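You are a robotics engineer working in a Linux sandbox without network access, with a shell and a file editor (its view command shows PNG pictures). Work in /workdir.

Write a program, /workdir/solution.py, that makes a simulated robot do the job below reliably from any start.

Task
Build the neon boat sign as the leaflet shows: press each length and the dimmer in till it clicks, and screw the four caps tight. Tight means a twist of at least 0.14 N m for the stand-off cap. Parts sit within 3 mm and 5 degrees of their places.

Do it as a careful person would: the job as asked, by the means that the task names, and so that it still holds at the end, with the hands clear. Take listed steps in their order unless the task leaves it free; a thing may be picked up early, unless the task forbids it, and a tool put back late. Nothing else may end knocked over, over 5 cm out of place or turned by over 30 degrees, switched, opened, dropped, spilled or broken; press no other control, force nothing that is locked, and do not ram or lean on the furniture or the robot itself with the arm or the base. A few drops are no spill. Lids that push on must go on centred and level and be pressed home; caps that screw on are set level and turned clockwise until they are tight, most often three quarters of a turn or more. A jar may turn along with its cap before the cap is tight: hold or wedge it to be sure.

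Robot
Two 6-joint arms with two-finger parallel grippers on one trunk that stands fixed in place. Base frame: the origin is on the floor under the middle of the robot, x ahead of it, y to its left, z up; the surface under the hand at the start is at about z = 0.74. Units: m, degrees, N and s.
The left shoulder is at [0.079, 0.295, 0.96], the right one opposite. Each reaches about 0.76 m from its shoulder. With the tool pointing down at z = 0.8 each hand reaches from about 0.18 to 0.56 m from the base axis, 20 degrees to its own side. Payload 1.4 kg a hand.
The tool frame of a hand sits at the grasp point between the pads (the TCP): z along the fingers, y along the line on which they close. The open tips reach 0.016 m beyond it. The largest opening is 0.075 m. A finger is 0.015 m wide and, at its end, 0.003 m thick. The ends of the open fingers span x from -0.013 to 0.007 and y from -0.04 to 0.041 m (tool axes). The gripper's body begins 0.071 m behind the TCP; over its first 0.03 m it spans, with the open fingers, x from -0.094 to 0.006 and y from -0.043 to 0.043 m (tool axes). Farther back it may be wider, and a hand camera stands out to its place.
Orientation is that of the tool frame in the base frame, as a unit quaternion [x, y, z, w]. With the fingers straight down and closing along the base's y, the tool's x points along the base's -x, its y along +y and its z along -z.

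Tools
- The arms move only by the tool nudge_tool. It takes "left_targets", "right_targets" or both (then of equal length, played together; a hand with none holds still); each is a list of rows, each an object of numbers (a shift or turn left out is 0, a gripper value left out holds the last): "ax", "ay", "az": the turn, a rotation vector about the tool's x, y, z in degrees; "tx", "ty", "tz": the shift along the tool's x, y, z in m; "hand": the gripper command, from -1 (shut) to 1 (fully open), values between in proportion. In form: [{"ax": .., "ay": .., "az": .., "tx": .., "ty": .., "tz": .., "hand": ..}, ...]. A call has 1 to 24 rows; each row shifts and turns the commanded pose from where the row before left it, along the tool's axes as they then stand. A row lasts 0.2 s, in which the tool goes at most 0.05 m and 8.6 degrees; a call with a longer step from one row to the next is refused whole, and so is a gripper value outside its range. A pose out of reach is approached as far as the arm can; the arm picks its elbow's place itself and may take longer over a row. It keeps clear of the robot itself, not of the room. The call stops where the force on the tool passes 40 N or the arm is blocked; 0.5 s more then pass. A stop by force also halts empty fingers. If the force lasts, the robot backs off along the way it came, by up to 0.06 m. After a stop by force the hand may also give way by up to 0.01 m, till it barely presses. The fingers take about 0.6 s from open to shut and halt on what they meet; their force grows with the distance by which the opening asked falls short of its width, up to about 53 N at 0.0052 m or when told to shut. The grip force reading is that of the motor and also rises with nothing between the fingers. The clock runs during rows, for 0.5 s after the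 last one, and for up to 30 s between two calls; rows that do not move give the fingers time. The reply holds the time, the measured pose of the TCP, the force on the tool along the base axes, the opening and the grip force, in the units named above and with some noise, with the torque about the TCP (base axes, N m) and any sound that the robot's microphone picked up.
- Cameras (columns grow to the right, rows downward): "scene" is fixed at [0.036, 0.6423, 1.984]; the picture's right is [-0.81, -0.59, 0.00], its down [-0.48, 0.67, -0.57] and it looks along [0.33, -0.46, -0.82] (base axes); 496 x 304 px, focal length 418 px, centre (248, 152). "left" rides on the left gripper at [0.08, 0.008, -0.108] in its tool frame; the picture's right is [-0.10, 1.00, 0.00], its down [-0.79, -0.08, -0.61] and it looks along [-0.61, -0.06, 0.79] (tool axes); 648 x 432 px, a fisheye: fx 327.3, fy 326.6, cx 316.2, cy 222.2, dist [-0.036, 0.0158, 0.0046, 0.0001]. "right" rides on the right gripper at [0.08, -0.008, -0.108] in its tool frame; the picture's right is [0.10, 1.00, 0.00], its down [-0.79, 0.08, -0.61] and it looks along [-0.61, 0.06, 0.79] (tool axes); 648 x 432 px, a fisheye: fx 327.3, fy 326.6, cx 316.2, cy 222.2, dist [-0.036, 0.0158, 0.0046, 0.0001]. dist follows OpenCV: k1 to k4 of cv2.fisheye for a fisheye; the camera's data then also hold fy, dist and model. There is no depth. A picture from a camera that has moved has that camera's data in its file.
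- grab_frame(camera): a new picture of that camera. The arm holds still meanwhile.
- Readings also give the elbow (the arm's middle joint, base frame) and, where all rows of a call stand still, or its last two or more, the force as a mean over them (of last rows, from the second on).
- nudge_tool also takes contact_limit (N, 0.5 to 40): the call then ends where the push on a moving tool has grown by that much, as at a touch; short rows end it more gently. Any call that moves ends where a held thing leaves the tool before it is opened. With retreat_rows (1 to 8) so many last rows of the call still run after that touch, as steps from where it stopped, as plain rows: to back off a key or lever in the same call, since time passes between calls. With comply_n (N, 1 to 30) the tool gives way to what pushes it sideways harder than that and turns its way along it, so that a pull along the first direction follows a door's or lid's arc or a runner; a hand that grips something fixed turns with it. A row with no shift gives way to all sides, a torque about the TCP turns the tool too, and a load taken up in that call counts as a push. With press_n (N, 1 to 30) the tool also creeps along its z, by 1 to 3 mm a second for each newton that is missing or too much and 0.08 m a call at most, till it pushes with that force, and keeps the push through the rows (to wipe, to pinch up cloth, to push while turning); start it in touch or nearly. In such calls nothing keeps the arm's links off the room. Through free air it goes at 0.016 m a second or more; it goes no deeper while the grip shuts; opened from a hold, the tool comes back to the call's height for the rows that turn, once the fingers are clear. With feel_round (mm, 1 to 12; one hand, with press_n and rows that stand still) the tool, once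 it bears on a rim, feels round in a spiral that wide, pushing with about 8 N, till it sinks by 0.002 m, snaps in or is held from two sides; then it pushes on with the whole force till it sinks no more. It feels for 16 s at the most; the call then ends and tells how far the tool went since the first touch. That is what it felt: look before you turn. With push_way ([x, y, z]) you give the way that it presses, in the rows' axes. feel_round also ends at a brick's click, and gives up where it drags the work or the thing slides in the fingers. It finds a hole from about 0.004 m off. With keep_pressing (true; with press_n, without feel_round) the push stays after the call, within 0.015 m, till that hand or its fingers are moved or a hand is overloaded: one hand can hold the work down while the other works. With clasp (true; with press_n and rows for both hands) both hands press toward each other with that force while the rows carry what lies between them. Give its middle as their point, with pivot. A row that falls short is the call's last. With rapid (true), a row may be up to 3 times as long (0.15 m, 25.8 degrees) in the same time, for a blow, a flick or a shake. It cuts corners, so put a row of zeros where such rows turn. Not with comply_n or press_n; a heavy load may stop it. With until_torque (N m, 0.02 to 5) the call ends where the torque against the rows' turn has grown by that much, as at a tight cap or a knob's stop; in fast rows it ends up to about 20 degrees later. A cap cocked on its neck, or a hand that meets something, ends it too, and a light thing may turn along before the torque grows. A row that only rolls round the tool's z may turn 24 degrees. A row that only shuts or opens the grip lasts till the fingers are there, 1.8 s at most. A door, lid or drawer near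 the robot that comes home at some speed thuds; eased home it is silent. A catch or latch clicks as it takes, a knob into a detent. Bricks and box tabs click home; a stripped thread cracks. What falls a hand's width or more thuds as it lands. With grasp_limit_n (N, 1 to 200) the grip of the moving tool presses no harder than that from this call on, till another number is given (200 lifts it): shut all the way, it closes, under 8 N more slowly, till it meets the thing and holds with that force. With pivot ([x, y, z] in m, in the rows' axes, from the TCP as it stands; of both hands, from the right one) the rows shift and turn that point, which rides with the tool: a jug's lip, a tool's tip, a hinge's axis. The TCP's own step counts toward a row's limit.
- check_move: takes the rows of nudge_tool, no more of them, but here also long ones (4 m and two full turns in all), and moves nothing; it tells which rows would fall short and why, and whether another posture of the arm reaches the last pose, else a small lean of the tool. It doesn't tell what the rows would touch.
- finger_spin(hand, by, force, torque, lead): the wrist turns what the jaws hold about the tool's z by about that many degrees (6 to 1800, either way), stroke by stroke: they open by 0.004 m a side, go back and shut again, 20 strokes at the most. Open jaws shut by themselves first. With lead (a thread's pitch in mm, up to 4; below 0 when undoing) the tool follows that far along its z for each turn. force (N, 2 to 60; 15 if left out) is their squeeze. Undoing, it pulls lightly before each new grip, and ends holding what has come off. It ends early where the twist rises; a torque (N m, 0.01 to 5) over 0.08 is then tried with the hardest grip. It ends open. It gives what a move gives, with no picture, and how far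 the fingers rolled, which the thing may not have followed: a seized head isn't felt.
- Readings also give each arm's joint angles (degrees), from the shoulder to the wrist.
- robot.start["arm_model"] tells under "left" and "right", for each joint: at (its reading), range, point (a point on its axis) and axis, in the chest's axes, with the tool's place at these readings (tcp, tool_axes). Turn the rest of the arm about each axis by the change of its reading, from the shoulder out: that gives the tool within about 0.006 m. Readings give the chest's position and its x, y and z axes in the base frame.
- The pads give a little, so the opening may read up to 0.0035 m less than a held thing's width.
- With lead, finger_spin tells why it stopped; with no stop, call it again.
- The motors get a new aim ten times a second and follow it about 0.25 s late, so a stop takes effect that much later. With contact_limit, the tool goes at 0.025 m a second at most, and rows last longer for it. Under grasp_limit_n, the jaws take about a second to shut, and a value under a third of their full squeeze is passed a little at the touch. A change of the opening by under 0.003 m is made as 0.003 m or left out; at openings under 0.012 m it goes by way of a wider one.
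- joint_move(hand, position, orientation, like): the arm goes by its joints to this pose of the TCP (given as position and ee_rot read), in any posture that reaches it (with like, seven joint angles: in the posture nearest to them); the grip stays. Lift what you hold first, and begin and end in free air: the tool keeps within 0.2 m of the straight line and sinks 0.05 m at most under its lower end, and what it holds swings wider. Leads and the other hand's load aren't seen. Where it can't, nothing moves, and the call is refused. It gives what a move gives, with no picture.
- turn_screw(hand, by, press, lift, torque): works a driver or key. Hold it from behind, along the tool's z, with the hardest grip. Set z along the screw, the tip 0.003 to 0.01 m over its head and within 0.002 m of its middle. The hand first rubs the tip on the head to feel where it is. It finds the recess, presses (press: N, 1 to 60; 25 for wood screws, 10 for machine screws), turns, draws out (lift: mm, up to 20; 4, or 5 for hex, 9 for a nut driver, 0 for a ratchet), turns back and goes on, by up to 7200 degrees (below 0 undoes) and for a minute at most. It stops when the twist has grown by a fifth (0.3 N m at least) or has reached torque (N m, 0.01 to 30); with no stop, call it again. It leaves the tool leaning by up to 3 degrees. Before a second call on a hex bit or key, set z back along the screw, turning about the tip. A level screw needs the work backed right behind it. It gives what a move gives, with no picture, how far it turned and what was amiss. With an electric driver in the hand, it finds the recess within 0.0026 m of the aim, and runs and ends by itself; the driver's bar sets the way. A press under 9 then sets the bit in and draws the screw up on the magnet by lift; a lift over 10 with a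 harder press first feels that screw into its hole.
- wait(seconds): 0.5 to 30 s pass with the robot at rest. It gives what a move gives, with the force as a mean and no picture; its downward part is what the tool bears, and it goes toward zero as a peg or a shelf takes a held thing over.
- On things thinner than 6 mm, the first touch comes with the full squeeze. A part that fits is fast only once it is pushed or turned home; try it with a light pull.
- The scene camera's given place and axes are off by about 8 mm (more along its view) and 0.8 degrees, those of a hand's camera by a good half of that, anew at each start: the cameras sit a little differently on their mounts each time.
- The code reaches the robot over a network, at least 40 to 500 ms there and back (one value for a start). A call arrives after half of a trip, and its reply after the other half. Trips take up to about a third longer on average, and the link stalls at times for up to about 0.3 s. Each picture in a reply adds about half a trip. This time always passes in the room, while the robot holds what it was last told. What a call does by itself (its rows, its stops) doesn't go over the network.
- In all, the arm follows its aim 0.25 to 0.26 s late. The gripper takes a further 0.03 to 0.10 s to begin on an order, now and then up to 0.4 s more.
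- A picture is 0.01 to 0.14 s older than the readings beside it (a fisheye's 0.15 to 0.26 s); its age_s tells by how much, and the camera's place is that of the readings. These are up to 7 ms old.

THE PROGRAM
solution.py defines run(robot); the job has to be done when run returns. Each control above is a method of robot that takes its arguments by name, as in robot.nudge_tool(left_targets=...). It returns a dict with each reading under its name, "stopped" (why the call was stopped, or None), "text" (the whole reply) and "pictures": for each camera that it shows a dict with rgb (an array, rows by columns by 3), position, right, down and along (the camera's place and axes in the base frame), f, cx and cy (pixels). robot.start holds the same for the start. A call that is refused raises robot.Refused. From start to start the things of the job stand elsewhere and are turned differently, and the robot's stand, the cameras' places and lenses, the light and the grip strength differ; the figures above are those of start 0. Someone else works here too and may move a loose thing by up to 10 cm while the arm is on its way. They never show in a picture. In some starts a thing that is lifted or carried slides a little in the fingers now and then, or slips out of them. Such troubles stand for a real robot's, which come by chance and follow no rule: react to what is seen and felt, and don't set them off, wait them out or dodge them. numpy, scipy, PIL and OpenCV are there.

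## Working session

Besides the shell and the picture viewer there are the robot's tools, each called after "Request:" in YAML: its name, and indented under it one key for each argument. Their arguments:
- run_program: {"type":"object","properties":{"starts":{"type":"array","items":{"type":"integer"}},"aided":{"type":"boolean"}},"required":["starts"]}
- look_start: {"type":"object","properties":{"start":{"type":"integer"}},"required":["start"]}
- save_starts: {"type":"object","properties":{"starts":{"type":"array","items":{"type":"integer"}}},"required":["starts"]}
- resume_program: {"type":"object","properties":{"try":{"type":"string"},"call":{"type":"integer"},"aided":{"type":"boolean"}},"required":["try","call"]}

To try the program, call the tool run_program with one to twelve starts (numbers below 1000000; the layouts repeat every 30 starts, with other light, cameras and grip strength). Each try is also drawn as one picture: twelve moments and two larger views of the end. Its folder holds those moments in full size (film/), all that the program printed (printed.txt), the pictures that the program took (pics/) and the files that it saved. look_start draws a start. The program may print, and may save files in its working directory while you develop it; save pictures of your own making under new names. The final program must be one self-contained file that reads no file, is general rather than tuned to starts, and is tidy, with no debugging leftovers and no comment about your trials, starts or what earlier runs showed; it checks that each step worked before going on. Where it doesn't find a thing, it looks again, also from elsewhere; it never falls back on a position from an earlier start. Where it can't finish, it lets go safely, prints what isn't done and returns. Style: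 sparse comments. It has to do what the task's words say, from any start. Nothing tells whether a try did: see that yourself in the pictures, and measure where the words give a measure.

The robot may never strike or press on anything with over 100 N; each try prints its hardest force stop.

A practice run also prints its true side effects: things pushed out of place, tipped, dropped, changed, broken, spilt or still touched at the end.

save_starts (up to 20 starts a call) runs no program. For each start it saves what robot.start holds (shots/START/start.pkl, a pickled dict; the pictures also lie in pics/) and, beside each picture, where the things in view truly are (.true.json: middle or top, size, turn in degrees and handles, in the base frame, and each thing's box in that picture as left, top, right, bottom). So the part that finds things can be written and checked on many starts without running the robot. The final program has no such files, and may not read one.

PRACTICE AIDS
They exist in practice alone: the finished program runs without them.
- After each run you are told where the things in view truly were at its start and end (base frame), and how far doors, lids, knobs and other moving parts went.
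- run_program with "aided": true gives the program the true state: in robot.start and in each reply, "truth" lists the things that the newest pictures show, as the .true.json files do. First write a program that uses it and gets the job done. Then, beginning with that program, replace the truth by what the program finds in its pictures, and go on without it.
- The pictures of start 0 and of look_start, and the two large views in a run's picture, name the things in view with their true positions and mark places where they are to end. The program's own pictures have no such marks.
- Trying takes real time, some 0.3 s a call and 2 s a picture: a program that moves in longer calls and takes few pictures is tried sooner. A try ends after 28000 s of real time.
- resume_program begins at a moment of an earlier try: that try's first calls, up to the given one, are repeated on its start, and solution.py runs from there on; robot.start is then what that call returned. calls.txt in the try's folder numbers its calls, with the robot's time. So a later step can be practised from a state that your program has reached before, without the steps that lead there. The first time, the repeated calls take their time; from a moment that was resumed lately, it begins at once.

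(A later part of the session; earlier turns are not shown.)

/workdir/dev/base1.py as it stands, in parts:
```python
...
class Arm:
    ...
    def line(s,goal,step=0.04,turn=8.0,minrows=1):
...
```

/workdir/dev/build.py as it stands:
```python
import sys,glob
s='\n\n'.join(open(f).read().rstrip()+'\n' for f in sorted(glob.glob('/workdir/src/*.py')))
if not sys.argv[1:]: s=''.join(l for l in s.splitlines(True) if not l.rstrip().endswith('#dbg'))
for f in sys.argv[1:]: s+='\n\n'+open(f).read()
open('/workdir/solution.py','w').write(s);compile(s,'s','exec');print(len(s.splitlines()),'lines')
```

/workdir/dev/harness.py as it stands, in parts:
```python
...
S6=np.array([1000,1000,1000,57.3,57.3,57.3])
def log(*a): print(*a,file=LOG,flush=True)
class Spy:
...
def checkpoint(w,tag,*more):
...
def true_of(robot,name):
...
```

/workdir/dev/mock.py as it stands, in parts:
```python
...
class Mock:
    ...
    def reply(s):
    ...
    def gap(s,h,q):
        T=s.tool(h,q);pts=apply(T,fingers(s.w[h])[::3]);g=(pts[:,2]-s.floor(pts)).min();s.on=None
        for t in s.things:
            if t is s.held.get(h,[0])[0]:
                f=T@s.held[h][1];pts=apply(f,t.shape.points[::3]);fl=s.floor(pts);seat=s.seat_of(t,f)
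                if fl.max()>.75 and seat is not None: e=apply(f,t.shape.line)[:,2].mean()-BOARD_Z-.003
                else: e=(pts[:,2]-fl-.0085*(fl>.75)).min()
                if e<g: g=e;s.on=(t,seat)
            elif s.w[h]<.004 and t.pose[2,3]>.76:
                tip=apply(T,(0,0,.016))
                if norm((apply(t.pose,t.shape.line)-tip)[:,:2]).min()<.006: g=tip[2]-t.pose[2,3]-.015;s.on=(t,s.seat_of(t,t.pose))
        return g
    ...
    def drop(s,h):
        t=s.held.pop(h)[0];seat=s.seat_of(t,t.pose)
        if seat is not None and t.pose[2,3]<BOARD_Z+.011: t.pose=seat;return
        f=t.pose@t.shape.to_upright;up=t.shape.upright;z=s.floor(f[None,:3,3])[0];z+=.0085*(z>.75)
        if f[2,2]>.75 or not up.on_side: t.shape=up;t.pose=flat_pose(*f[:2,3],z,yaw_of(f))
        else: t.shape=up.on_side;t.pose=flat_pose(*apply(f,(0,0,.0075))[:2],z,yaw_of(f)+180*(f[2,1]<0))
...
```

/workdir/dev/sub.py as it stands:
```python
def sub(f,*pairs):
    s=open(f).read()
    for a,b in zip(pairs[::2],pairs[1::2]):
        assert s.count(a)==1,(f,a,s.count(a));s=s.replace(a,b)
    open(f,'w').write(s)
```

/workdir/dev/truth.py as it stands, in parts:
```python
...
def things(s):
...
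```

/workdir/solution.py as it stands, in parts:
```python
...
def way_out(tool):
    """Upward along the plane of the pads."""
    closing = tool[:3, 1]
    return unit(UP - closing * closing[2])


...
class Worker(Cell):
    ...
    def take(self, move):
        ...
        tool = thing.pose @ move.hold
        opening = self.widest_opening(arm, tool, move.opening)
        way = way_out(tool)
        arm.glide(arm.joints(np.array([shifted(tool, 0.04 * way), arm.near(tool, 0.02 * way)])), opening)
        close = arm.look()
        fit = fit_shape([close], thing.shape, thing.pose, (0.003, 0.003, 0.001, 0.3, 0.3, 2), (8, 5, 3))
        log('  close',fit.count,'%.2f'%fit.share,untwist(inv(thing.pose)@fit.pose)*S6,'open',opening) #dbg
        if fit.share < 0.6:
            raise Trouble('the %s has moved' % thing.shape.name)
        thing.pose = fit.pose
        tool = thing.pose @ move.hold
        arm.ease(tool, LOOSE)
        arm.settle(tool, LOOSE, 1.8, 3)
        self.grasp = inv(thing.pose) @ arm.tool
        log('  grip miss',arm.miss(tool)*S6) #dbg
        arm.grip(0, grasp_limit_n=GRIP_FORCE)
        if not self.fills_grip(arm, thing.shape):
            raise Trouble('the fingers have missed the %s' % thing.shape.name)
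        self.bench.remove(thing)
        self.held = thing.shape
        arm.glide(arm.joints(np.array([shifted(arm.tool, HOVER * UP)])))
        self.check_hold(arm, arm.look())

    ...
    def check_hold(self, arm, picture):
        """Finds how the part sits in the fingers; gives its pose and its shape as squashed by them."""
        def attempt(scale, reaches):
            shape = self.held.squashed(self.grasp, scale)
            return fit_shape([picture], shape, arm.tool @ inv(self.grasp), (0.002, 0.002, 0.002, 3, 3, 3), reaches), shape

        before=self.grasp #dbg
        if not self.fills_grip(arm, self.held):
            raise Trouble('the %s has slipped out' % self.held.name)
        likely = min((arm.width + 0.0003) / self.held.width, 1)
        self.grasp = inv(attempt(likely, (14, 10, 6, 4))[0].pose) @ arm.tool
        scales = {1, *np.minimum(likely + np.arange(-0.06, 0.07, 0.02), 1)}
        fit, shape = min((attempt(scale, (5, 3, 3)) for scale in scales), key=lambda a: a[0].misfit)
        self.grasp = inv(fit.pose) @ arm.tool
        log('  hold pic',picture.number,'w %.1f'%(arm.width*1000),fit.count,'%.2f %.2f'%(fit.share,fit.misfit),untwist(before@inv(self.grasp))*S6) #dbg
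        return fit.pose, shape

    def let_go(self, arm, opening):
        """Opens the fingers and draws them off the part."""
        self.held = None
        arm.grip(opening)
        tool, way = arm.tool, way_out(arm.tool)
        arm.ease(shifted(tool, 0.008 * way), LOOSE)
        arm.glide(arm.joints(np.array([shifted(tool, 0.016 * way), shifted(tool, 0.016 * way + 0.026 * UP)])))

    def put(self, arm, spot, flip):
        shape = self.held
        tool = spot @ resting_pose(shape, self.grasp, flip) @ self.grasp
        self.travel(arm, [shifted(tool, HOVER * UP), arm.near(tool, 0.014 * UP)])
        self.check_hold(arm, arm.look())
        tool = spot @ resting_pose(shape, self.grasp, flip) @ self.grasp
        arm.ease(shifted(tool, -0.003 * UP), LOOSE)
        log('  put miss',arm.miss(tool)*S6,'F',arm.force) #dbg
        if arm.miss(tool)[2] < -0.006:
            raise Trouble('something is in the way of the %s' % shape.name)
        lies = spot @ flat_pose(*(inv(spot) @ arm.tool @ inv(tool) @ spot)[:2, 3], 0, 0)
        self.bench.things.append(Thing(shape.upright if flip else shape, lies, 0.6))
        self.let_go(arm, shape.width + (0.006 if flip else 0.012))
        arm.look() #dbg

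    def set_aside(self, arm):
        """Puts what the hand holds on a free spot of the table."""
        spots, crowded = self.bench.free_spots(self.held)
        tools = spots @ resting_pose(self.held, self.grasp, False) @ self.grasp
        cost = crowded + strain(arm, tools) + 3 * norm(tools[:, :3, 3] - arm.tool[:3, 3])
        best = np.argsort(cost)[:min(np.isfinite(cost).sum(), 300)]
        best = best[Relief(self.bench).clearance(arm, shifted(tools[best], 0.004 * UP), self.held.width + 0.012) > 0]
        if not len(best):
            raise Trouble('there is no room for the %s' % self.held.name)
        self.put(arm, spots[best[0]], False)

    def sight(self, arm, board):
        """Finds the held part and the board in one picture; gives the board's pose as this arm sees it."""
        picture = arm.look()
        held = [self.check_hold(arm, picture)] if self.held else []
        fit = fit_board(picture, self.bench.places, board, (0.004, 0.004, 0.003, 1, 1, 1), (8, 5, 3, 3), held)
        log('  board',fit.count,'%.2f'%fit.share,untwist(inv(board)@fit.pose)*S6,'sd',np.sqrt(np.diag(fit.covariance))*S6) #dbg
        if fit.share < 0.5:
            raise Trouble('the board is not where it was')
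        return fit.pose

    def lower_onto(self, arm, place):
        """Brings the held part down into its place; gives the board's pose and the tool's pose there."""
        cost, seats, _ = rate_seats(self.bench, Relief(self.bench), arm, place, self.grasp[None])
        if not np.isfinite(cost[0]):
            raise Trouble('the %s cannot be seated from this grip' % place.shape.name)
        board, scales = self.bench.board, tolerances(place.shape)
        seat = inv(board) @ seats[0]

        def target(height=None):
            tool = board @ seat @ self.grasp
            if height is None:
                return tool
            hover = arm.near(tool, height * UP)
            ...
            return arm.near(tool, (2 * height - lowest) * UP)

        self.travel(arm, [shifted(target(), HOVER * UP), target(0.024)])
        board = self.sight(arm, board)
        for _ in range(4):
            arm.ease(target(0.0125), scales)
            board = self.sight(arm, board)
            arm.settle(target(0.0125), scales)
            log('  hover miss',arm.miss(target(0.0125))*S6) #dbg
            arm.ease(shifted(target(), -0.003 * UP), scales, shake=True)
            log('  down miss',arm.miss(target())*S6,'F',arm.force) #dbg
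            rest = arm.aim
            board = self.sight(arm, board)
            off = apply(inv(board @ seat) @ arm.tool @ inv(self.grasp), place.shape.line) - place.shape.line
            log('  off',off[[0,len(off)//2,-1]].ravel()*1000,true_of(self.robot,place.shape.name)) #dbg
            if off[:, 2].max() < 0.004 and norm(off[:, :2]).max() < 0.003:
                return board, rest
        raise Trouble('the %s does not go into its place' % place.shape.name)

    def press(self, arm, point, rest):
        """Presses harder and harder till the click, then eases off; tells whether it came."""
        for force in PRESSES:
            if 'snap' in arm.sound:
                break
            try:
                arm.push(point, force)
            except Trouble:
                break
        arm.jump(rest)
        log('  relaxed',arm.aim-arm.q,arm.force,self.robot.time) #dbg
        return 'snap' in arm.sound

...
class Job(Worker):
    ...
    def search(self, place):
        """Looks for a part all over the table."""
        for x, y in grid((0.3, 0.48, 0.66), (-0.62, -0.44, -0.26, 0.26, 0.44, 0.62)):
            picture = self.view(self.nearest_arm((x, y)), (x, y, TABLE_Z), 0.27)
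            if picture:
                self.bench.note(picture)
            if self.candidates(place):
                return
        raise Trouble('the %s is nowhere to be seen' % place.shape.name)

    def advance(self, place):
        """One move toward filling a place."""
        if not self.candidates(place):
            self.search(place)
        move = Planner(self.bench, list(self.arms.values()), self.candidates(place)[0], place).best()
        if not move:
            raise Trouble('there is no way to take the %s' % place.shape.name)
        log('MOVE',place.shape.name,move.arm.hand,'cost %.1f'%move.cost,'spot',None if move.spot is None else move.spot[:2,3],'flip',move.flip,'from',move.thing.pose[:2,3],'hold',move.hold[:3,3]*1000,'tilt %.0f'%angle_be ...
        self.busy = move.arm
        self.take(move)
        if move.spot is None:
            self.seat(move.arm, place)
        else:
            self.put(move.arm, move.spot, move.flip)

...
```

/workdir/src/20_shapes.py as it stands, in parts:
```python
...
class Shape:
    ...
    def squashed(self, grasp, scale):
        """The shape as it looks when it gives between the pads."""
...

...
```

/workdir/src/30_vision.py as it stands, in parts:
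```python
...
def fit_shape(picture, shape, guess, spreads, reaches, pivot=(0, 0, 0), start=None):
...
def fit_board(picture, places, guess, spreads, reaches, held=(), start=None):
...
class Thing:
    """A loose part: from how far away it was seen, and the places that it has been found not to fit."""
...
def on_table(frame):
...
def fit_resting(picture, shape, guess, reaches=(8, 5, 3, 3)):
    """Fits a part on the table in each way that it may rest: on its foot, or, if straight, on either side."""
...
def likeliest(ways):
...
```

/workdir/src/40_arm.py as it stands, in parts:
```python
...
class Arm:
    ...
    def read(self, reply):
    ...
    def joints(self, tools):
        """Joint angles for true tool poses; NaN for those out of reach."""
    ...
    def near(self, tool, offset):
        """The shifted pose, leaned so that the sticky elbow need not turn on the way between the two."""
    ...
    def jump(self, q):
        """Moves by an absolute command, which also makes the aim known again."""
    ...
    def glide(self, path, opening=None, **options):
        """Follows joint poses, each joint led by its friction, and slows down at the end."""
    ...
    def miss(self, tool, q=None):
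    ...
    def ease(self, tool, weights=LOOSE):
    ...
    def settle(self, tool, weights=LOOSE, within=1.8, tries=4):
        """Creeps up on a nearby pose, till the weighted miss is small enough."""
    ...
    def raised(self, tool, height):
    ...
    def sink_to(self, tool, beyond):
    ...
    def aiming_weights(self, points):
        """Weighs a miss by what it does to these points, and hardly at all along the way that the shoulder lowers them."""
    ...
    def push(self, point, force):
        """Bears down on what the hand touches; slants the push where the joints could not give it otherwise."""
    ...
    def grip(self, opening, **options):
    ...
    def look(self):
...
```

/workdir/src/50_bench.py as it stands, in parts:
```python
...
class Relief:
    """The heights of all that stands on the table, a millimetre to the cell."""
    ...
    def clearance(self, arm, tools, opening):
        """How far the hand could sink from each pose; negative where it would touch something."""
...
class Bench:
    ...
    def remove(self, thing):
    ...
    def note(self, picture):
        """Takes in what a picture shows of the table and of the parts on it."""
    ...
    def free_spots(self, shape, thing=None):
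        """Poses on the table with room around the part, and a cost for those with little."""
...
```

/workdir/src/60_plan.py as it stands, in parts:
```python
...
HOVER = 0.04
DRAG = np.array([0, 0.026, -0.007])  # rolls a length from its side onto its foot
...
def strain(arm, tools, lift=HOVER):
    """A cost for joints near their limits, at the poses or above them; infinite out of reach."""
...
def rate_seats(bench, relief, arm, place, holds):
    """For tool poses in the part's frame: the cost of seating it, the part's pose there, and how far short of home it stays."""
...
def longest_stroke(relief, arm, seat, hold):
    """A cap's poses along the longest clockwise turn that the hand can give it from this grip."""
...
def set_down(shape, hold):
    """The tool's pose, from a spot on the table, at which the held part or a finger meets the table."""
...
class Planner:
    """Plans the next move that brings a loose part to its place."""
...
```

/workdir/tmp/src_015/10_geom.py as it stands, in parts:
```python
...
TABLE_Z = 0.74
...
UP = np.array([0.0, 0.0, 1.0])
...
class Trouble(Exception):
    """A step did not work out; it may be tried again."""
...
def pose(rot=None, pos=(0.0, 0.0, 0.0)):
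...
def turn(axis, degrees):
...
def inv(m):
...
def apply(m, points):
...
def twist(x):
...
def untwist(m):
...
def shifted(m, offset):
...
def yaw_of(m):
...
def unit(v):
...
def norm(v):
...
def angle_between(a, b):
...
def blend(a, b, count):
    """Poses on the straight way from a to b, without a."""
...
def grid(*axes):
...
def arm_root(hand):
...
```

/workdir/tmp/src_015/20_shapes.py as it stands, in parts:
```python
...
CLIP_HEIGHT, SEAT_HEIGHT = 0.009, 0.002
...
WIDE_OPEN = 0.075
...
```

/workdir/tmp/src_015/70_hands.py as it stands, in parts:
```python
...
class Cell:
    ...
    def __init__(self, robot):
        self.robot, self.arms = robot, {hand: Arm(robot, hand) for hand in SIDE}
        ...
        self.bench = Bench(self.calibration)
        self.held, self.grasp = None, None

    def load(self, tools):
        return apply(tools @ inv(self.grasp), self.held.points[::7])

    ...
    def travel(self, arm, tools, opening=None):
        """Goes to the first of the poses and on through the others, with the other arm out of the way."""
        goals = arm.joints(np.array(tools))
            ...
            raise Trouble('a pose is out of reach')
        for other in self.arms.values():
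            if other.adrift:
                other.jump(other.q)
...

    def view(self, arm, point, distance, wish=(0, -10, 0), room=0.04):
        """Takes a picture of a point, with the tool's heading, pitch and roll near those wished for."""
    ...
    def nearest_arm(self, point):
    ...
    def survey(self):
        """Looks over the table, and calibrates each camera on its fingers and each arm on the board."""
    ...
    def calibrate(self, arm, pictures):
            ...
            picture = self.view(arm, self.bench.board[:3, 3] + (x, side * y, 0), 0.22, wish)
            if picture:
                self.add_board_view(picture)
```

```bash
cd /workdir; cat > src/80_work.py <<'E'
# ---------------------------------------------------------------- picking and placing

GRIP_FORCE = 45
PRESSES = (12, 15, 18, 21, 24, 27, 30, 33, 36, 36)
ENTRY = 0.007  # how far over its seat a part meets the clips' lead-ins
IN_GRIP = (0.0012, 0.0008, 0.0012, 1.5, 1.5, 2.5)
SLID = (0.006, 0.004, 0.006, 10, 10, 5)


def way_out(tool):
    """Upward along the plane of the pads."""
    closing = tool[:3, 1]
    return unit(UP - closing * closing[2])


def key_points(place):
    """Where a part has to go in: at its ends and its clips."""
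    return np.r_[place.shape.line[[0, -1]], np.c_[place.clips, np.zeros(len(place.clips))]]


class Worker(Cell):
    def widest_opening(self, arm, tool, least):
        relief = Relief(self.bench)
        room = relief.clearance(arm, tool, least)
        for extra in (0.012, 0.008, 0.004):
            if all(relief.clearance(arm, tool, least + e) >= min(room, 0.001) for e in np.arange(0.002, extra + 0.003, 0.002)):
                return least + extra
        return least

    def spot_again(self, thing, picture):
        """Brings a part's pose up to date; gives its fit in each way that it may rest."""
        ways = fit_resting(picture, thing.shape, thing.pose, (16, 10, 6, 4, 3))
        shape, fit = likeliest(ways[:2] if thing.foot_known else ways)
        log('  spot',picture.number,thing.shape.name,fit.count,'%.2f'%fit.share,'sd %.1f'%(1000*np.sqrt(np.trace(fit.covariance[:2,:2]))),[round(f.misfit*f.visible,1) for _,f in ways],untwist(inv(thing.pose)@fit.pose)*S6) #dbg
        if fit.share < 0.7 or np.sqrt(np.trace(fit.covariance[:2, :2])) > 0.005:
            thing.foot_known = False
            self.bench.note(picture)
            raise Trouble('the %s does not lie where it was seen' % shape.name)
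        if shape is not thing.shape:
            thing.shape, thing.pose, thing.foot_known = shape, on_table(fit.pose), False
            raise Trouble('the %s rests on another side than it seemed to' % shape.name)
        own = ways[shape is not shape.upright][1]
        thing.pose, thing.distance = on_table(own.pose), norm(own.pose[:3, 3] - picture.camera[:3, 3])
        return ways

    def find_foot(self, thing):
        """Looks at a length on its side from two corners, to tell its foot from its rounded top."""
        middle, odds = thing.pose[:3, 3], 0
        arm = self.nearest_arm(middle)
        away = middle - arm_root(arm.hand)
        across = (yaw_of(thing.pose) - np.degrees(np.arctan2(away[1], away[0])) + 45) % 90
        for heading in (across, across - 90):
            picture = self.view(arm, middle, 0.13 + thing.shape.radius, (heading, 12, 0), 0.02)
            if picture and abs(odds) < 25:
                _, (_, left), (_, right) = self.spot_again(thing, picture)
                odds += right.misfit * right.visible - left.misfit * left.visible
            if abs(odds) > 25:
                break
        log('  FOOT odds %.1f'%odds,yaw_of(thing.pose)+180*(odds<0),true_of(self.robot,thing.shape.name)) #dbg
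        thing.pose, thing.foot_known = thing.pose @ pose(turn(2, 180 * (odds < 0))), True

    def approach(self, move):
        """Brings the hand to just over a part, by two pictures; gives the part's pose as this arm sees it."""
        arm, thing = move.arm, move.thing
        tool = thing.pose @ move.hold
        overlooks = np.r_[tool @ pose(None, np.outer((0.09, 0.07, 0.05), -UP)), [shifted(tool, HOVER * UP)]]
        self.travel(arm, [overlooks[np.isfinite(strain(arm, overlooks, 0)).argmax()]], WIDE_OPEN)
        planned = thing.pose
        lies = self.spot_again(thing, arm.look())[thing.shape is not thing.shape.upright][1].pose
        if thing.shape.name == 'cap':
            lies = pose(planned[:3, :3], lies[:3, 3])
        if norm(apply(planned, thing.shape.line) - apply(thing.pose, thing.shape.line)).max() > 0.012:
            raise Trouble('the %s has moved' % thing.shape.name)
        tool = lies @ move.hold
        opening = move.opening and self.widest_opening(arm, on_table(lies) @ move.hold, move.opening)
        way = way_out(tool)
        arm.glide(arm.joints(np.array([shifted(tool, 0.04 * way), arm.near(tool, 0.02 * way)])), opening)
        fit = fit_shape(arm.look(), thing.shape, lies, (0.003, 0.003, 0.0015, 0.3, 0.3, 2), (8, 5, 3))
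        log('  close',fit.count,'%.2f'%fit.share,untwist(inv(lies)@fit.pose)*S6,'open',opening,'z %.1f'%(1000*(fit.pose[2,3]-TABLE_Z))) #dbg
        if fit.share < 0.55:
            raise Trouble('the %s has moved' % thing.shape.name)
        return fit.pose

    def roll_over(self, move):
        """Draws the shut fingertips across a length on its side, which tips it onto its foot."""
        arm, thing = move.arm, move.thing
        lies = self.approach(move)
        touch = lies @ move.hold
        above = arm.raised(touch, 0.006)
        arm.settle(above, arm.aiming_weights([apply(arm.tool, (0, 0, 0.016))]), 2)
        arm.sink_to(touch, 0.005)
        log('  touch miss',apply(inv(lies),arm.tool[:3,3])*1000-move.hold[:3,3]*1000,'F',arm.force) #dbg
        ending = shifted(touch, lies[:3, :3] @ DRAG)
        arm.glide(arm.joints(blend(shifted(touch, -0.004 * UP), ending, 6)))
        log('  drag miss',apply(inv(lies),arm.tool[:3,3])*1000-move.hold[:3,3]*1000,'F',arm.force) #dbg
        arm.look() #dbg
        arm.glide(arm.joints(np.array([shifted(ending, lies[:3, 1] * 0.004 + 0.02 * UP), shifted(ending, HOVER * UP)])))
        self.bench.remove(thing)
        self.bench.things.append(Thing(thing.shape.upright, thing.pose @ pose(None, (0, 0.012, 0))))

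    def take(self, move):
        arm, thing = move.arm, move.thing
        lies = self.approach(move)
        tool = lies @ move.hold
        arm.ease(tool)
        arm.settle(tool, tries=3)
        log('  grip miss',arm.miss(tool)*S6) #dbg
        along_pads = untwist(inv(tool) @ arm.tool) * (1, 0, 1, 0, 1, 0)
        self.grasp = self.first_grasp = move.squared @ twist(along_pads)
        arm.grip(0, grasp_limit_n=GRIP_FORCE)
        if not self.fills_grip(arm, thing.shape):
            raise Trouble('the fingers have missed the %s' % thing.shape.name)
        self.bench.remove(thing)
        self.held = thing
        arm.glide(arm.joints(np.array([shifted(arm.tool, HOVER * UP)])))
        self.check_hold(arm, arm.look())

    def fills_grip(self, arm, shape):
        return max(shape.width - 0.011, 0.003) < arm.width < shape.width + 0.004

    def check_hold(self, arm, picture):
        """Finds how the part sits in the fingers; gives its pose and its shape as squashed by them."""
        def attempt(scale, spreads, reaches):
            shape = held.squashed(self.grasp, scale)
            return fit_shape(picture, shape, arm.tool @ inv(self.first_grasp), spreads, reaches,
                             apply(self.grasp, (0, 0, 0.012)), arm.tool @ inv(self.grasp)), shape

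        def doubt(attempted):
            return 4 * attempted[0].misfit * attempted[0].visible + attempted[0].surprise

        held = self.held.shape
        if not self.fills_grip(arm, held):
            raise Trouble('the %s has slipped out' % held.name)
        squash = (arm.width + 0.0008) / held.width
        scales = (1, 0.96, 0.92) if squash > 0.85 else squash + np.array([0, -0.04, 0.04])
        best = min((attempt(s, IN_GRIP, r) for s in scales for r in ((4, 3, 3), (10, 6, 4, 3, 3))), key=doubt)
        slid = min((attempt(s, SLID, (18, 14, 10, 6, 4, 3, 3)) for s in scales), key=doubt)
        log('  hold',picture.number,'w %.1f'%(arm.width*1000),best[0].count,'%.2f'%best[0].share,'doubt %.0f %.0f'%(doubt(best),doubt(slid)),untwist(self.first_grasp@inv(arm.tool)@best[0].pose)*S6) #dbg
        if doubt(slid) < doubt(best) - 20:
            log('  SLID',untwist(self.first_grasp@inv(arm.tool)@slid[0].pose)*S6) #dbg
            best, self.first_grasp = slid, inv(slid[0].pose) @ arm.tool
        self.grasp = inv(best[0].pose) @ arm.tool
        return best[0].pose, best[1]

    def let_go(self, arm, opening):
        """Opens the fingers and draws them off the part."""
        self.held = None
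        arm.grip(opening)
        tool, way = arm.tool, way_out(arm.tool)
        arm.ease(shifted(tool, 0.008 * way))
        arm.glide(arm.joints(np.array([shifted(tool, 0.016 * way), shifted(tool, 0.016 * way + 0.026 * UP)])))

    def put(self, arm, spot):
        thing = self.held
        tool = spot @ set_down(thing.shape, self.grasp)
        self.travel(arm, [shifted(tool, HOVER * UP), arm.near(tool, 0.016 * UP)])
        self.check_hold(arm, arm.look())
        tool = spot @ set_down(thing.shape, self.grasp)
        arm.ease(shifted(tool, -0.006 * UP))
        log('  put miss',arm.miss(tool)*S6,'F',arm.force) #dbg
        if arm.miss(tool)[2] < -0.008:
            raise Trouble('something is in the way of the %s' % thing.shape.name)
        thing.pose, thing.distance = on_table(arm.tool @ inv(self.grasp)), 0.6
        self.bench.things.append(thing)
        self.let_go(arm, thing.shape.width + 0.012)

    def set_aside(self, arm):
        """Puts what the hand holds on a free spot of the table."""
        shape = self.held.shape
        spots, crowded = self.bench.free_spots(shape)
        tools = spots @ set_down(shape, self.grasp)
        cost = crowded + strain(arm, tools) + 3 * norm(tools[:, :3, 3] - arm.tool[:3, 3])
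        best = np.argsort(cost)[:min(np.isfinite(cost).sum(), 300)]
        best = best[Relief(self.bench).clearance(arm, shifted(tools[best], 0.004 * UP), shape.width + 0.012) > 0]
        if not len(best):
            raise Trouble('there is no room for the %s' % shape.name)
        self.put(arm, spots[best[0]])

    def sight(self, arm, board):
        """Finds the held part and the board in one picture; gives the board's pose as this arm sees it."""
        picture = arm.look()
        held = [self.check_hold(arm, picture)] if self.held else []
        fit = fit_board(picture, self.bench.places, board, (0.004, 0.004, 0.003, 1, 1, 1), (8, 5, 3, 3), held)
        log('  board',fit.count,'%.2f'%fit.share,untwist(inv(board)@fit.pose)*S6,'sd',np.sqrt(np.diag(fit.covariance))[:3]*1000) #dbg
        if fit.share < 0.5:
            raise Trouble('the board is not where it was')
        return fit.pose

    def hover(self, arm, board, seat):
        """The pose from which the shoulder lowers the held part into the lead-ins, just clear of the clips."""
        entry = shifted(board @ seat @ self.grasp, ENTRY * UP)
        lowest = apply(inv(board) @ arm.raised(entry, 0.01) @ inv(self.grasp), self.held.shape.points)[:, 2].min()
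        return arm.raised(entry, 0.01 + CLIP_HEIGHT + 0.005 - lowest)

    def bring_over(self, arm, place):
        """Brings the held part over its place; gives the board's pose, and the part's pose on the board."""
        cost, seats, _ = rate_seats(self.bench, Relief(self.bench), arm, place, self.grasp[None])
        if not np.isfinite(cost[0]):
            raise Trouble('the %s cannot be seated from this grip' % place.shape.name)
        board = self.bench.board
        seat = inv(board) @ seats[0]
        tool = seats[0] @ self.grasp
        self.travel(arm, [shifted(tool, HOVER * UP), arm.raised(shifted(tool, ENTRY * UP), 0.016)])
        return self.sight(arm, board), seat

    def lower_in(self, arm, place, board, seat):
        """Lowers the held part between its clips; gives the board's pose, and whether the part went in."""
        weights = arm.aiming_weights(apply(arm.tool @ inv(self.grasp), key_points(place)))
        arm.settle(self.hover(arm, board, seat), weights, 2.5, 2)
        board = self.sight(arm, board)
        arm.settle(self.hover(arm, board, seat), weights, 1.5, 5)
        log('  hover miss',arm.miss(self.hover(arm, board, seat))*S6,'worst %.1f'%abs(weights@arm.miss(self.hover(arm, board, seat))).max()) #dbg
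        arm.sink_to(board @ seat @ self.grasp, -0.001)
        log('  down miss',arm.miss(board @ seat @ self.grasp)*S6,'F',arm.force) #dbg
        board = self.sight(arm, board)
        off = apply(inv(board @ seat) @ arm.tool @ inv(self.grasp), key_points(place)) - key_points(place)
        log('  off',off.T.ravel()*1000,true_of(self.robot,place.shape.name)) #dbg
        return board, off[:, 2].mean() < 0.007 and norm(off[:, :2]).max() < 0.003

    def press(self, arm, point):
        """Presses harder and harder till the click, then eases off; tells whether it came."""
        rest = arm.aim
        for force in PRESSES:
            if 'snap' in arm.sound:
                break
            try:
                arm.push(point, force)
            except Trouble:
                break
        arm.jump(rest)
        return 'snap' in arm.sound

    def is_wrong_twin(self, arm, place):
        """A curved length fills the grip again only over the place that it was bent for."""
        return place.shape.name in ('wave', 'gull') and arm.width < 0.009

    def seat(self, arm, places):
        arm.sound, place = '', places[0]
        board, seat = self.bring_over(arm, place)
        for _ in range(4):
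            board, inside = self.lower_in(arm, place, board, seat)
            if self.is_wrong_twin(arm, place) and len(places) > 1:
                log('  WRONG TWIN') #dbg
                self.held.misfits.append(place)
                arm.sink_to(arm.tool, -0.014)
                return self.seat(arm, places[1:])
            clicked = inside and self.press(arm, apply(arm.tool, (0, 0, 0.01)))
            if inside: log('  PRESSED',place.shape.name,clicked) #dbg
            if clicked:
                place.state = 'seated'
                self.let_go(arm, self.widest_opening(arm, arm.tool, place.shape.width + 0.006))
                self.sight(arm, board)
                log('  end',true_of(self.robot,place.shape.name),self.robot.time) #dbg
                return
            arm.sink_to(self.hover(arm, board, seat), 0)
        raise Trouble('the %s does not go into its place' % place.shape.name)
E
cat > src/90_job.py <<'E'
# ---------------------------------------------------------------- the job

class Job(Worker):
    def choices(self, places):
        """Pairs of a loose part and a place for it, the closest first."""
        pairs = [(thing, place) for thing in self.bench.things for place in places
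                 if thing.shape.upright is place.shape and place not in thing.misfits]
        return sorted(pairs, key=lambda pair: norm(pair[0].pose[:3, 3] - (self.bench.board @ pair[1].seat)[:3, 3]))

    def search(self, places):
        """Looks for a part all over the table."""
        for x, y in grid((0.3, 0.48, 0.66), (-0.62, -0.44, -0.26, 0.26, 0.44, 0.62)):
            picture = self.view(self.nearest_arm((x, y)), (x, y, TABLE_Z), 0.27)
            if picture:
                self.bench.note(picture)
            if self.choices(places):
                return
        raise Trouble('the %s is nowhere to be seen' % places[0].shape.name)

    def advance(self, places):
        """One move toward filling one of these like places."""
        if not self.choices(places):
            self.search(places)
        thing, place = self.choices(places)[0]
        if thing.shape is not place.shape and not thing.foot_known:
            self.find_foot(thing)
        move = Planner(self.bench, list(self.arms.values()), thing, place).best()
        if not move:
            raise Trouble('there is no way to take the %s' % place.shape.name)
        log('MOVE',place.shape.name,move.arm.hand,'cost %.1f'%move.cost,move.kind,None if move.spot is None else move.spot[:2,3],'from',move.thing.pose[:2,3],'hold',move.hold[:3,3]*1000,'tilt %.0f'%angle_between(move.hold[:3,2],-UP),'t',self.robot.time,'call',self.robot.count) #dbg
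        if move.kind == 'roll':
            return self.roll_over(move)
        self.take(move)
        if move.kind == 'carry':
            return self.put(move.arm, move.spot)
        self.seat(move.arm, [place] + [p for p in places if p is not place and p not in thing.misfits])

    def recover(self):
        arm = self.busy
        if self.held and self.fills_grip(arm, self.held.shape):
            arm.sink_to(arm.tool, -0.02)
            self.set_aside(arm)
        elif Relief(self.bench).clearance(arm, arm.tool, arm.width) < 0.015:
            self.let_go(arm, max(arm.width, 0.025))
        self.held = None

    def fill(self, places, tries=8):
        for _ in range(tries * len(places)):
            empty = [place for place in places if place.state == 'empty']
            if not empty:
                return
            try:
                self.advance(empty)
            except Trouble as trouble:
                log('TROUBLE',trouble) #dbg
                self.recover()
E
python3 - <<'E'
exec(open('/workdir/dev/sub.py').read())
sub('/workdir/src/70_hands.py',"self.held, self.grasp = None, None","self.busy, self.held, self.grasp, self.first_grasp = self.arms['left'], None, None, None",
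"self.held.points[::7]","self.held.shape.points[::7]",
"        for other in self.arms.values():\n","        self.busy = arm\n        for other in self.arms.values():\n")
sub('/workdir/src/80_work.py',"            if picture and abs(odds) < 25:","            if picture:")
sub('/workdir/dev/mock.py',"f=t.pose@t.shape.to_upright;","f=t.pose@(np.eye(4) if t.shape is t.shape.upright else pose(turn(0,90),(0,.0075,.006)));",
"            elif s.w[h]<.004 and t.pose[2,3]>.76:","""            elif s.w[h]<.004 and t.shape is not t.shape.upright:
                tip=apply(inv(t.pose)@T,(0,0,.016))
                if abs(tip[0])<t.shape.line[-1,0] and .012<tip[1]<.025 and tip[2]<.011: t.shape=t.shape.upright;t.pose=t.pose@pose(None,(0,.012,0))
            elif s.w[h]<.004 and t.pose[2,3]>.76:""")
E
cat > dev/x8.py <<'E'
class Enough(Exception): pass
_adv=Job.advance
def advance(job,places):
    job.troubles=open('log.txt').read().count('TROUBLE')
    if job.robot.time>job.limit or job.troubles>6: raise Enough
    checkpoint(job,'c%d'%job.robot.count)
    _adv(job,places)
Job.advance=advance
def groups(job):
    out={}
    for p in job.bench.places: out.setdefault(p.shape,[]).append(p)
    return list(out.values())
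def cap_truth(job):
    t=job.robot.truth;t=t['things'] if isinstance(t,dict) else t or []
    return [(x['centre'],x['yaw'],x.get('tilt'),x.get('size')) for x in t if 'cap' in x['name']]
def cap_trial(job,place,forces):
    thing,_=job.choices([place])[0]
    move=Planner(job.bench,list(job.arms.values()),thing,place).best();arm=move.arm
    log('MOVE cap',arm.hand,move.kind,move.cost,thing.pose[:2,3],(job.bench.board@place.seat)[:2,3],'t',job.robot.time,'call',job.robot.count)
    job.take(move);log('  w',arm.width)
    board=job.bench.board;relief=Relief(job.bench)
    caps=inv(board)@longest_stroke(relief,arm,board@place.seat,move.squared);seat=caps[0];log('  stroke',len(caps)*7.5)
    tool=board@seat@job.grasp
    job.travel(arm,[shifted(tool,HOVER*UP),arm.raised(shifted(tool,ENTRY*UP),.016)])
    board=job.sight(arm,board);arm.sound=''
    board,inside=job.lower_in(arm,place,board,seat);log('  truth',cap_truth(job),arm.sound.count('heard'))
    checkpoint(job,'cap%d'%job.robot.count,board,caps,place)
    for n,force in enumerate(forces):
        arm.grip(0,grasp_limit_n=force)
        rest=apply(inv(board@place.seat)@arm.tool@inv(job.grasp),(0,0,0))
        for i in range(0,len(caps)-1,5):
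            z=apply(inv(board@place.seat)@arm.tool@inv(job.grasp),(0,0,0))[2]
            tools=shifted(board@caps[i+1:i+6]@job.grasp,(z-.003)*UP)
            arm.glide(arm.joints(tools));arm.look()
            log('  turn',n,force,i,len(SHOTS)-1,'at',apply(inv(board@place.seat)@arm.tool@inv(job.grasp),(0,0,0))*1000,'lead',arm.aim-arm.q,'F',arm.force,'M',arm.reply[arm.hand+'_moment'],'w %.1f'%(arm.width*1000),cap_truth(job))
        z=apply(inv(board@place.seat)@arm.tool@inv(job.grasp),(0,0,0))[2]
        arm.grip(.034);arm.look();log('  open',len(SHOTS)-1,cap_truth(job))
        if n<len(forces)-1:
            tools=shifted(board@caps[::-1]@job.grasp,(z+.001)*UP)
            arm.glide(arm.joints(tools));arm.settle(tools[-1],tries=3);log('  back',arm.miss(tools[-1])*S6)
    place.state='seated';job.let_go(arm,.034);arm.look();log('  end',len(SHOTS)-1,cap_truth(job))
@guarded
def run(robot):
    key=round(robot.start['left_position'][0],4);log('key',key)
    robot=Spy(robot);job=Job(robot);job.survey();checkpoint(job,'survey');job.limit=480
    log([(t.shape.name,t.pose[:2,3].round(3).tolist()) for t in job.bench.things])
    G=groups(job);mode=MODES.get(key,'a')
    if mode=='c':
        pairs=job.choices(G[-1]);near=min(G[-1],key=lambda p:norm((job.bench.board@p.seat)[:2,3]-(.3,-.3)))
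        cap_trial(job,near,(12,12,12,12,20,30,50))
        return
    order={'a':range(12),'b':(2,4,7,10,11,12,9)}[mode]
    try:
        for i in order: job.fill(G[i],5)
    except Enough: pass
E
python3 - <<'E'
import pickle
for s in range(30): print(s,round(pickle.load(open(f'/workdir/shots/{s}/start.pkl','rb'))['left_position'][0],4),end='; ')
E
```

```text
0 0.3271; 1 0.322; 2 0.295; 3 0.2646; 4 0.3394; 5 0.3137; 6 0.3433; 7 0.3017; 8 0.2481; 9 0.3648; 10 0.3077; 11 0.28; 12 0.2933; 13 0.2977; 14 0.2955; 15 0.2685; 16 0.3181; 17 0.329; 18 0.3007; 19 0.3452; 20 0.2856; 21 0.3511; 22 0.3049; 23 0.2975; 24 0.3307; 25 0.3275; 26 0.3288; 27 0.3027; 28 0.3347; 29 0.3429; 
```

```bash
cd /workdir; python3 - <<'E'
exec(open('/workdir/dev/sub.py').read())
sub('dev/x8.py',"order={'a':range(12),'b':(2,4,7,10,11,12,9)}[mode]","order={'a':range(12),'b':(2,11,12,10,4,7,8),'d':(7,5,6,4,8,9,12)}[mode]","class Enough","MODES={.3394:'b',.2646:'d',.295:'c',.3433:'c'}\nclass Enough")
E
python3 dev/build.py dev/harness.py dev/x8.py; export OMP_NUM_THREADS=1; cat > dev/brief.sh <<'E'
for f in "$@"; do echo -n "$f: "; grep -E "MOVE|TROUBLE|PRESSED|  off |Error|TWIN|SLID|push" $f/log.txt | sed 's/long gleam/lgleam/;s/short gleam/sgleam/;s/deck line/deck/' | awk '/MOVE/{printf "; %s %s%s%s",$2,substr($3,1,1),$5,($6=="seat"?"":($6=="roll"?"R":"M"));next}/  off /{printf ".";next}/ push /{f=$2;next}/TWIN/{printf "T";next}/SLID/{printf "~";next}/PRESSED/{printf ($3=="True"?" OK%s":" NOSNAP%s"),f;next}{printf " [%s]",$0}'; echo; done
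E
(timeout 400 python3 dev/mock.py 4 > tmp/o4.txt 2>&1 &); timeout 400 python3 dev/mock.py 0; timeout 100 python3 dev/mock.py 6; cat tmp/o4.txt; sh dev/brief.sh tmp/m0 tmp/m4 tmp/m6
```

```text
1862 lines
t 506 cpu 37 fixed 5
t 314 cpu 19 fixed 0
t 501 cpu 37 fixed 6
tmp/m0: ; wave r0.7. NOSNAP36. NOSNAP36. NOSNAP36. NOSNAP36 [TROUBLE the wave does not go into its place]; wave l0.3. OK27; wave r4.2. NOSNAP36. NOSNAP36. NOSNAP36. NOSNAP36 [TROUBLE the wave does not go into its place]; wave r0.4. OK36; hull r0.2. OK27; deck l0.3R; deck l0.6. OK27; mast l0.8. OK27
tmp/m4: ; deck l0.3R; deck l0.7. OK27; gull r1.7~. OK30; gull r1.9. OK30; dimmer l0.7. OK27; sgleam l0.1R; sgleam l1.6. OK27; pennant l0.1R; pennant l7.0. OK27; horizon r0.1R; horizon r0.4. NOSNAP36. NOSNAP36. NOSNAP36. NOSNAP36 [TROUBLE the horizon does not go into its place]
tmp/m6: ; cap r0.6635627172855184M.
```

```bash
cd /workdir; sed -n 3,27p tmp/m0/log.txt | cut -c1-190; tail -12 tmp/m6/log.txt | cut -c1-220
```

```text
[('mast', [0.404, 0.269]), ('jib', [0.53, 0.327]), ('mainsail', [0.55, 0.203]), ('pennant', [0.736, 0.375]), ('long gleam', [0.642, 0.192]), ('short gleam', [0.547, 0.427]), ('dimmer', [0.33
checkpoint c52 call 52 t 84.20000000000039
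MOVE wave right cost 0.7 seat None from [ 0.39 -0.38] hold [ 1.97  1.04 19.4 ] tilt 12 t 84.20000000000039 call 52
  spot 24 wave 77 0.99 sd 0.5 [np.float64(7.1)] [ 1.05 -1.2   1.28  0.05 -0.05  0.18]
  close 54 1.00 [-0.12  0.1  -0.3   0.04 -0.04 -0.01] open 0.033 z 1.0
  grip miss [-0.35 -0.31  0.03  0.01  0.08 -0.68]
  hold 26 w 11.7 38 1.00 doubt 3 3 [-0.03  0.26 -0.18  0.14 -0.27 -0.54]
  hold 27 w 11.7 38 1.00 doubt 3 3 [-0.03  0.27 -0.17  0.15 -0.28 -0.54]
  board 207 0.98 [ 1.04  1.03  0.2   0.07  0.02 -0.14] sd [0.2  0.13 0.25]
  hold 28 w 11.7 38 1.00 doubt 4 4 [-0.03  0.31 -0.12  0.15 -0.24 -0.56]
  board 189 0.98 [ 0.09  0.03 -0.   -0.01 -0.01 -0.02] sd [0.2  0.16 0.29]
  hover miss [0.33 0.05 0.03 0.36 0.17 0.18] worst 0.7
  down miss [ 2.07  0.92 -2.69  0.71 -0.43  0.15] F [-0.12 -0.08  0.4 ]
  hold 29 w 11.7 38 1.00 doubt 3 3 [-0.03  0.26 -0.18  0.14 -0.28 -0.54]
  board 152 0.95 [-0.23 -0.08 -0.01  0.01  0.02  0.04] sd [0.29 0.27 0.34]
  off [-1.33 -1.34 -1.33 -1.34  2.29  1.98  2.21  2.05  3.41  1.99  3.06  2.34] []
    push 12 of 41 slant [0. 0.] F [-1.1  -0.72  7.28] lead [-0.13  2.97  1.75 -0.36  0.24  0.09] w 11.7 False
    push 15 of 41 slant [0. 0.] F [-1.08 -0.74  9.99] lead [ 0.05  3.71  2.19 -0.44  0.36  0.13] w 11.7 False
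    push 18 of 41 slant [0. 0.] F [-1.12 -0.79 12.62] lead [-0.02  4.46  2.63 -0.53  0.4   0.16] w 11.7 False
    push 21 of 41 slant [0. 0.] F [-1.12 -0.82 15.56] lead [ 0.01  5.2   3.07 -0.62  0.48  0.19] w 11.7 False
    push 24 of 41 slant [0. 0.] F [-1.16 -0.87 18.42] lead [-0.    5.94  3.5  -0.71  0.54  0.21] w 11.7 False
    push 27 of 41 slant [0. 0.] F [-1.18 -0.92 21.1 ] lead [ 0.    6.69  3.94 -0.8   0.61  0.24] w 11.7 False
    push 30 of 41 slant [0. 0.] F [-1.27 -1.   24.4 ] lead [-0.    7.43  4.38 -0.89  0.68  0.27] w 11.7 False
    push 33 of 41 slant [0. 0.] F [-1.52 -1.18 27.42] lead [ 0.    8.17  4.82 -0.97  0.75  0.29] w 11.7 False
    push 36 of 41 slant [0. 0.] F [-1.3  -1.08 30.4 ] lead [-0.    8.92  5.26 -1.06  0.81  0.32] w 11.7 False
  turn 5 30 20 69 at [-0.54  3.05  4.07] lead [-1.34 -0.74  2.19 -0.68 -1.09 14.74] F [0.64 3.17 0.34] M [0, 0, 0] w 19.7 []
  turn 5 30 25 70 at [0.74 1.1  1.41] lead [-0.4  -1.37  1.19 -1.28 -0.99  0.85] F [0. 0. 0.] M [0, 0, 0] w 19.7 []
  open 71 []
  back [ 0.14 -0.3  -0.27  0.33  0.25 -0.01]
  turn 6 50 0 72 at [-1.01 -0.49  2.68] lead [-0.51  5.96 -7.98  2.4   1.46 37.77] F [-20.65  -9.04  23.39] M [0, 0, 0] w 19.7 []
  turn 6 50 5 73 at [-0.48 -0.22  2.68] lead [ -3.96   9.55 -13.75   4.27   1.43  72.48] F [-43.69  -6.22  40.97] M [0, 0, 0] w 19.7 []
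  turn 6 50 10 74 at [-0.44 -0.2   2.69] lead [ -8.02  10.9  -15.96   5.07   0.9  105.91] F [-57.17   3.63  47.15] M [0, 0, 0] w 19.7 []
  turn 6 50 15 75 at [-0.48 -0.22  2.68] lead [-12.08   6.79 -11.49   4.36  -2.11 139.35] F [-47.81  23.88  24.89] M [0, 0, 0] w 19.7 []
  turn 6 50 20 76 at [-0.68  1.97  5.37] lead [-1.05 -0.21  0.89  0.09 -1.11  9.75] F [-0.92  1.23  0.33] M [0, 0, 0] w 19.7 []
  turn 6 50 25 77 at [-2.36  1.14  3.62] lead [-0.83 -4.07  5.7  -1.38 -1.04 30.59] F [ 10.9    6.48 -10.93] M [0, 0, 0] w 19.7 []
  open 78 []
  end 79 []
```

```bash
cd /workdir; sed -i 's/arm.sink_to(board @ seat @ self.grasp, -0.001)/arm.sink_to(board @ seat @ self.grasp, -0.003)/' src/80_work.py; python3 dev/build.py dev/harness.py dev/x8.py
```

```text
1862 lines
```

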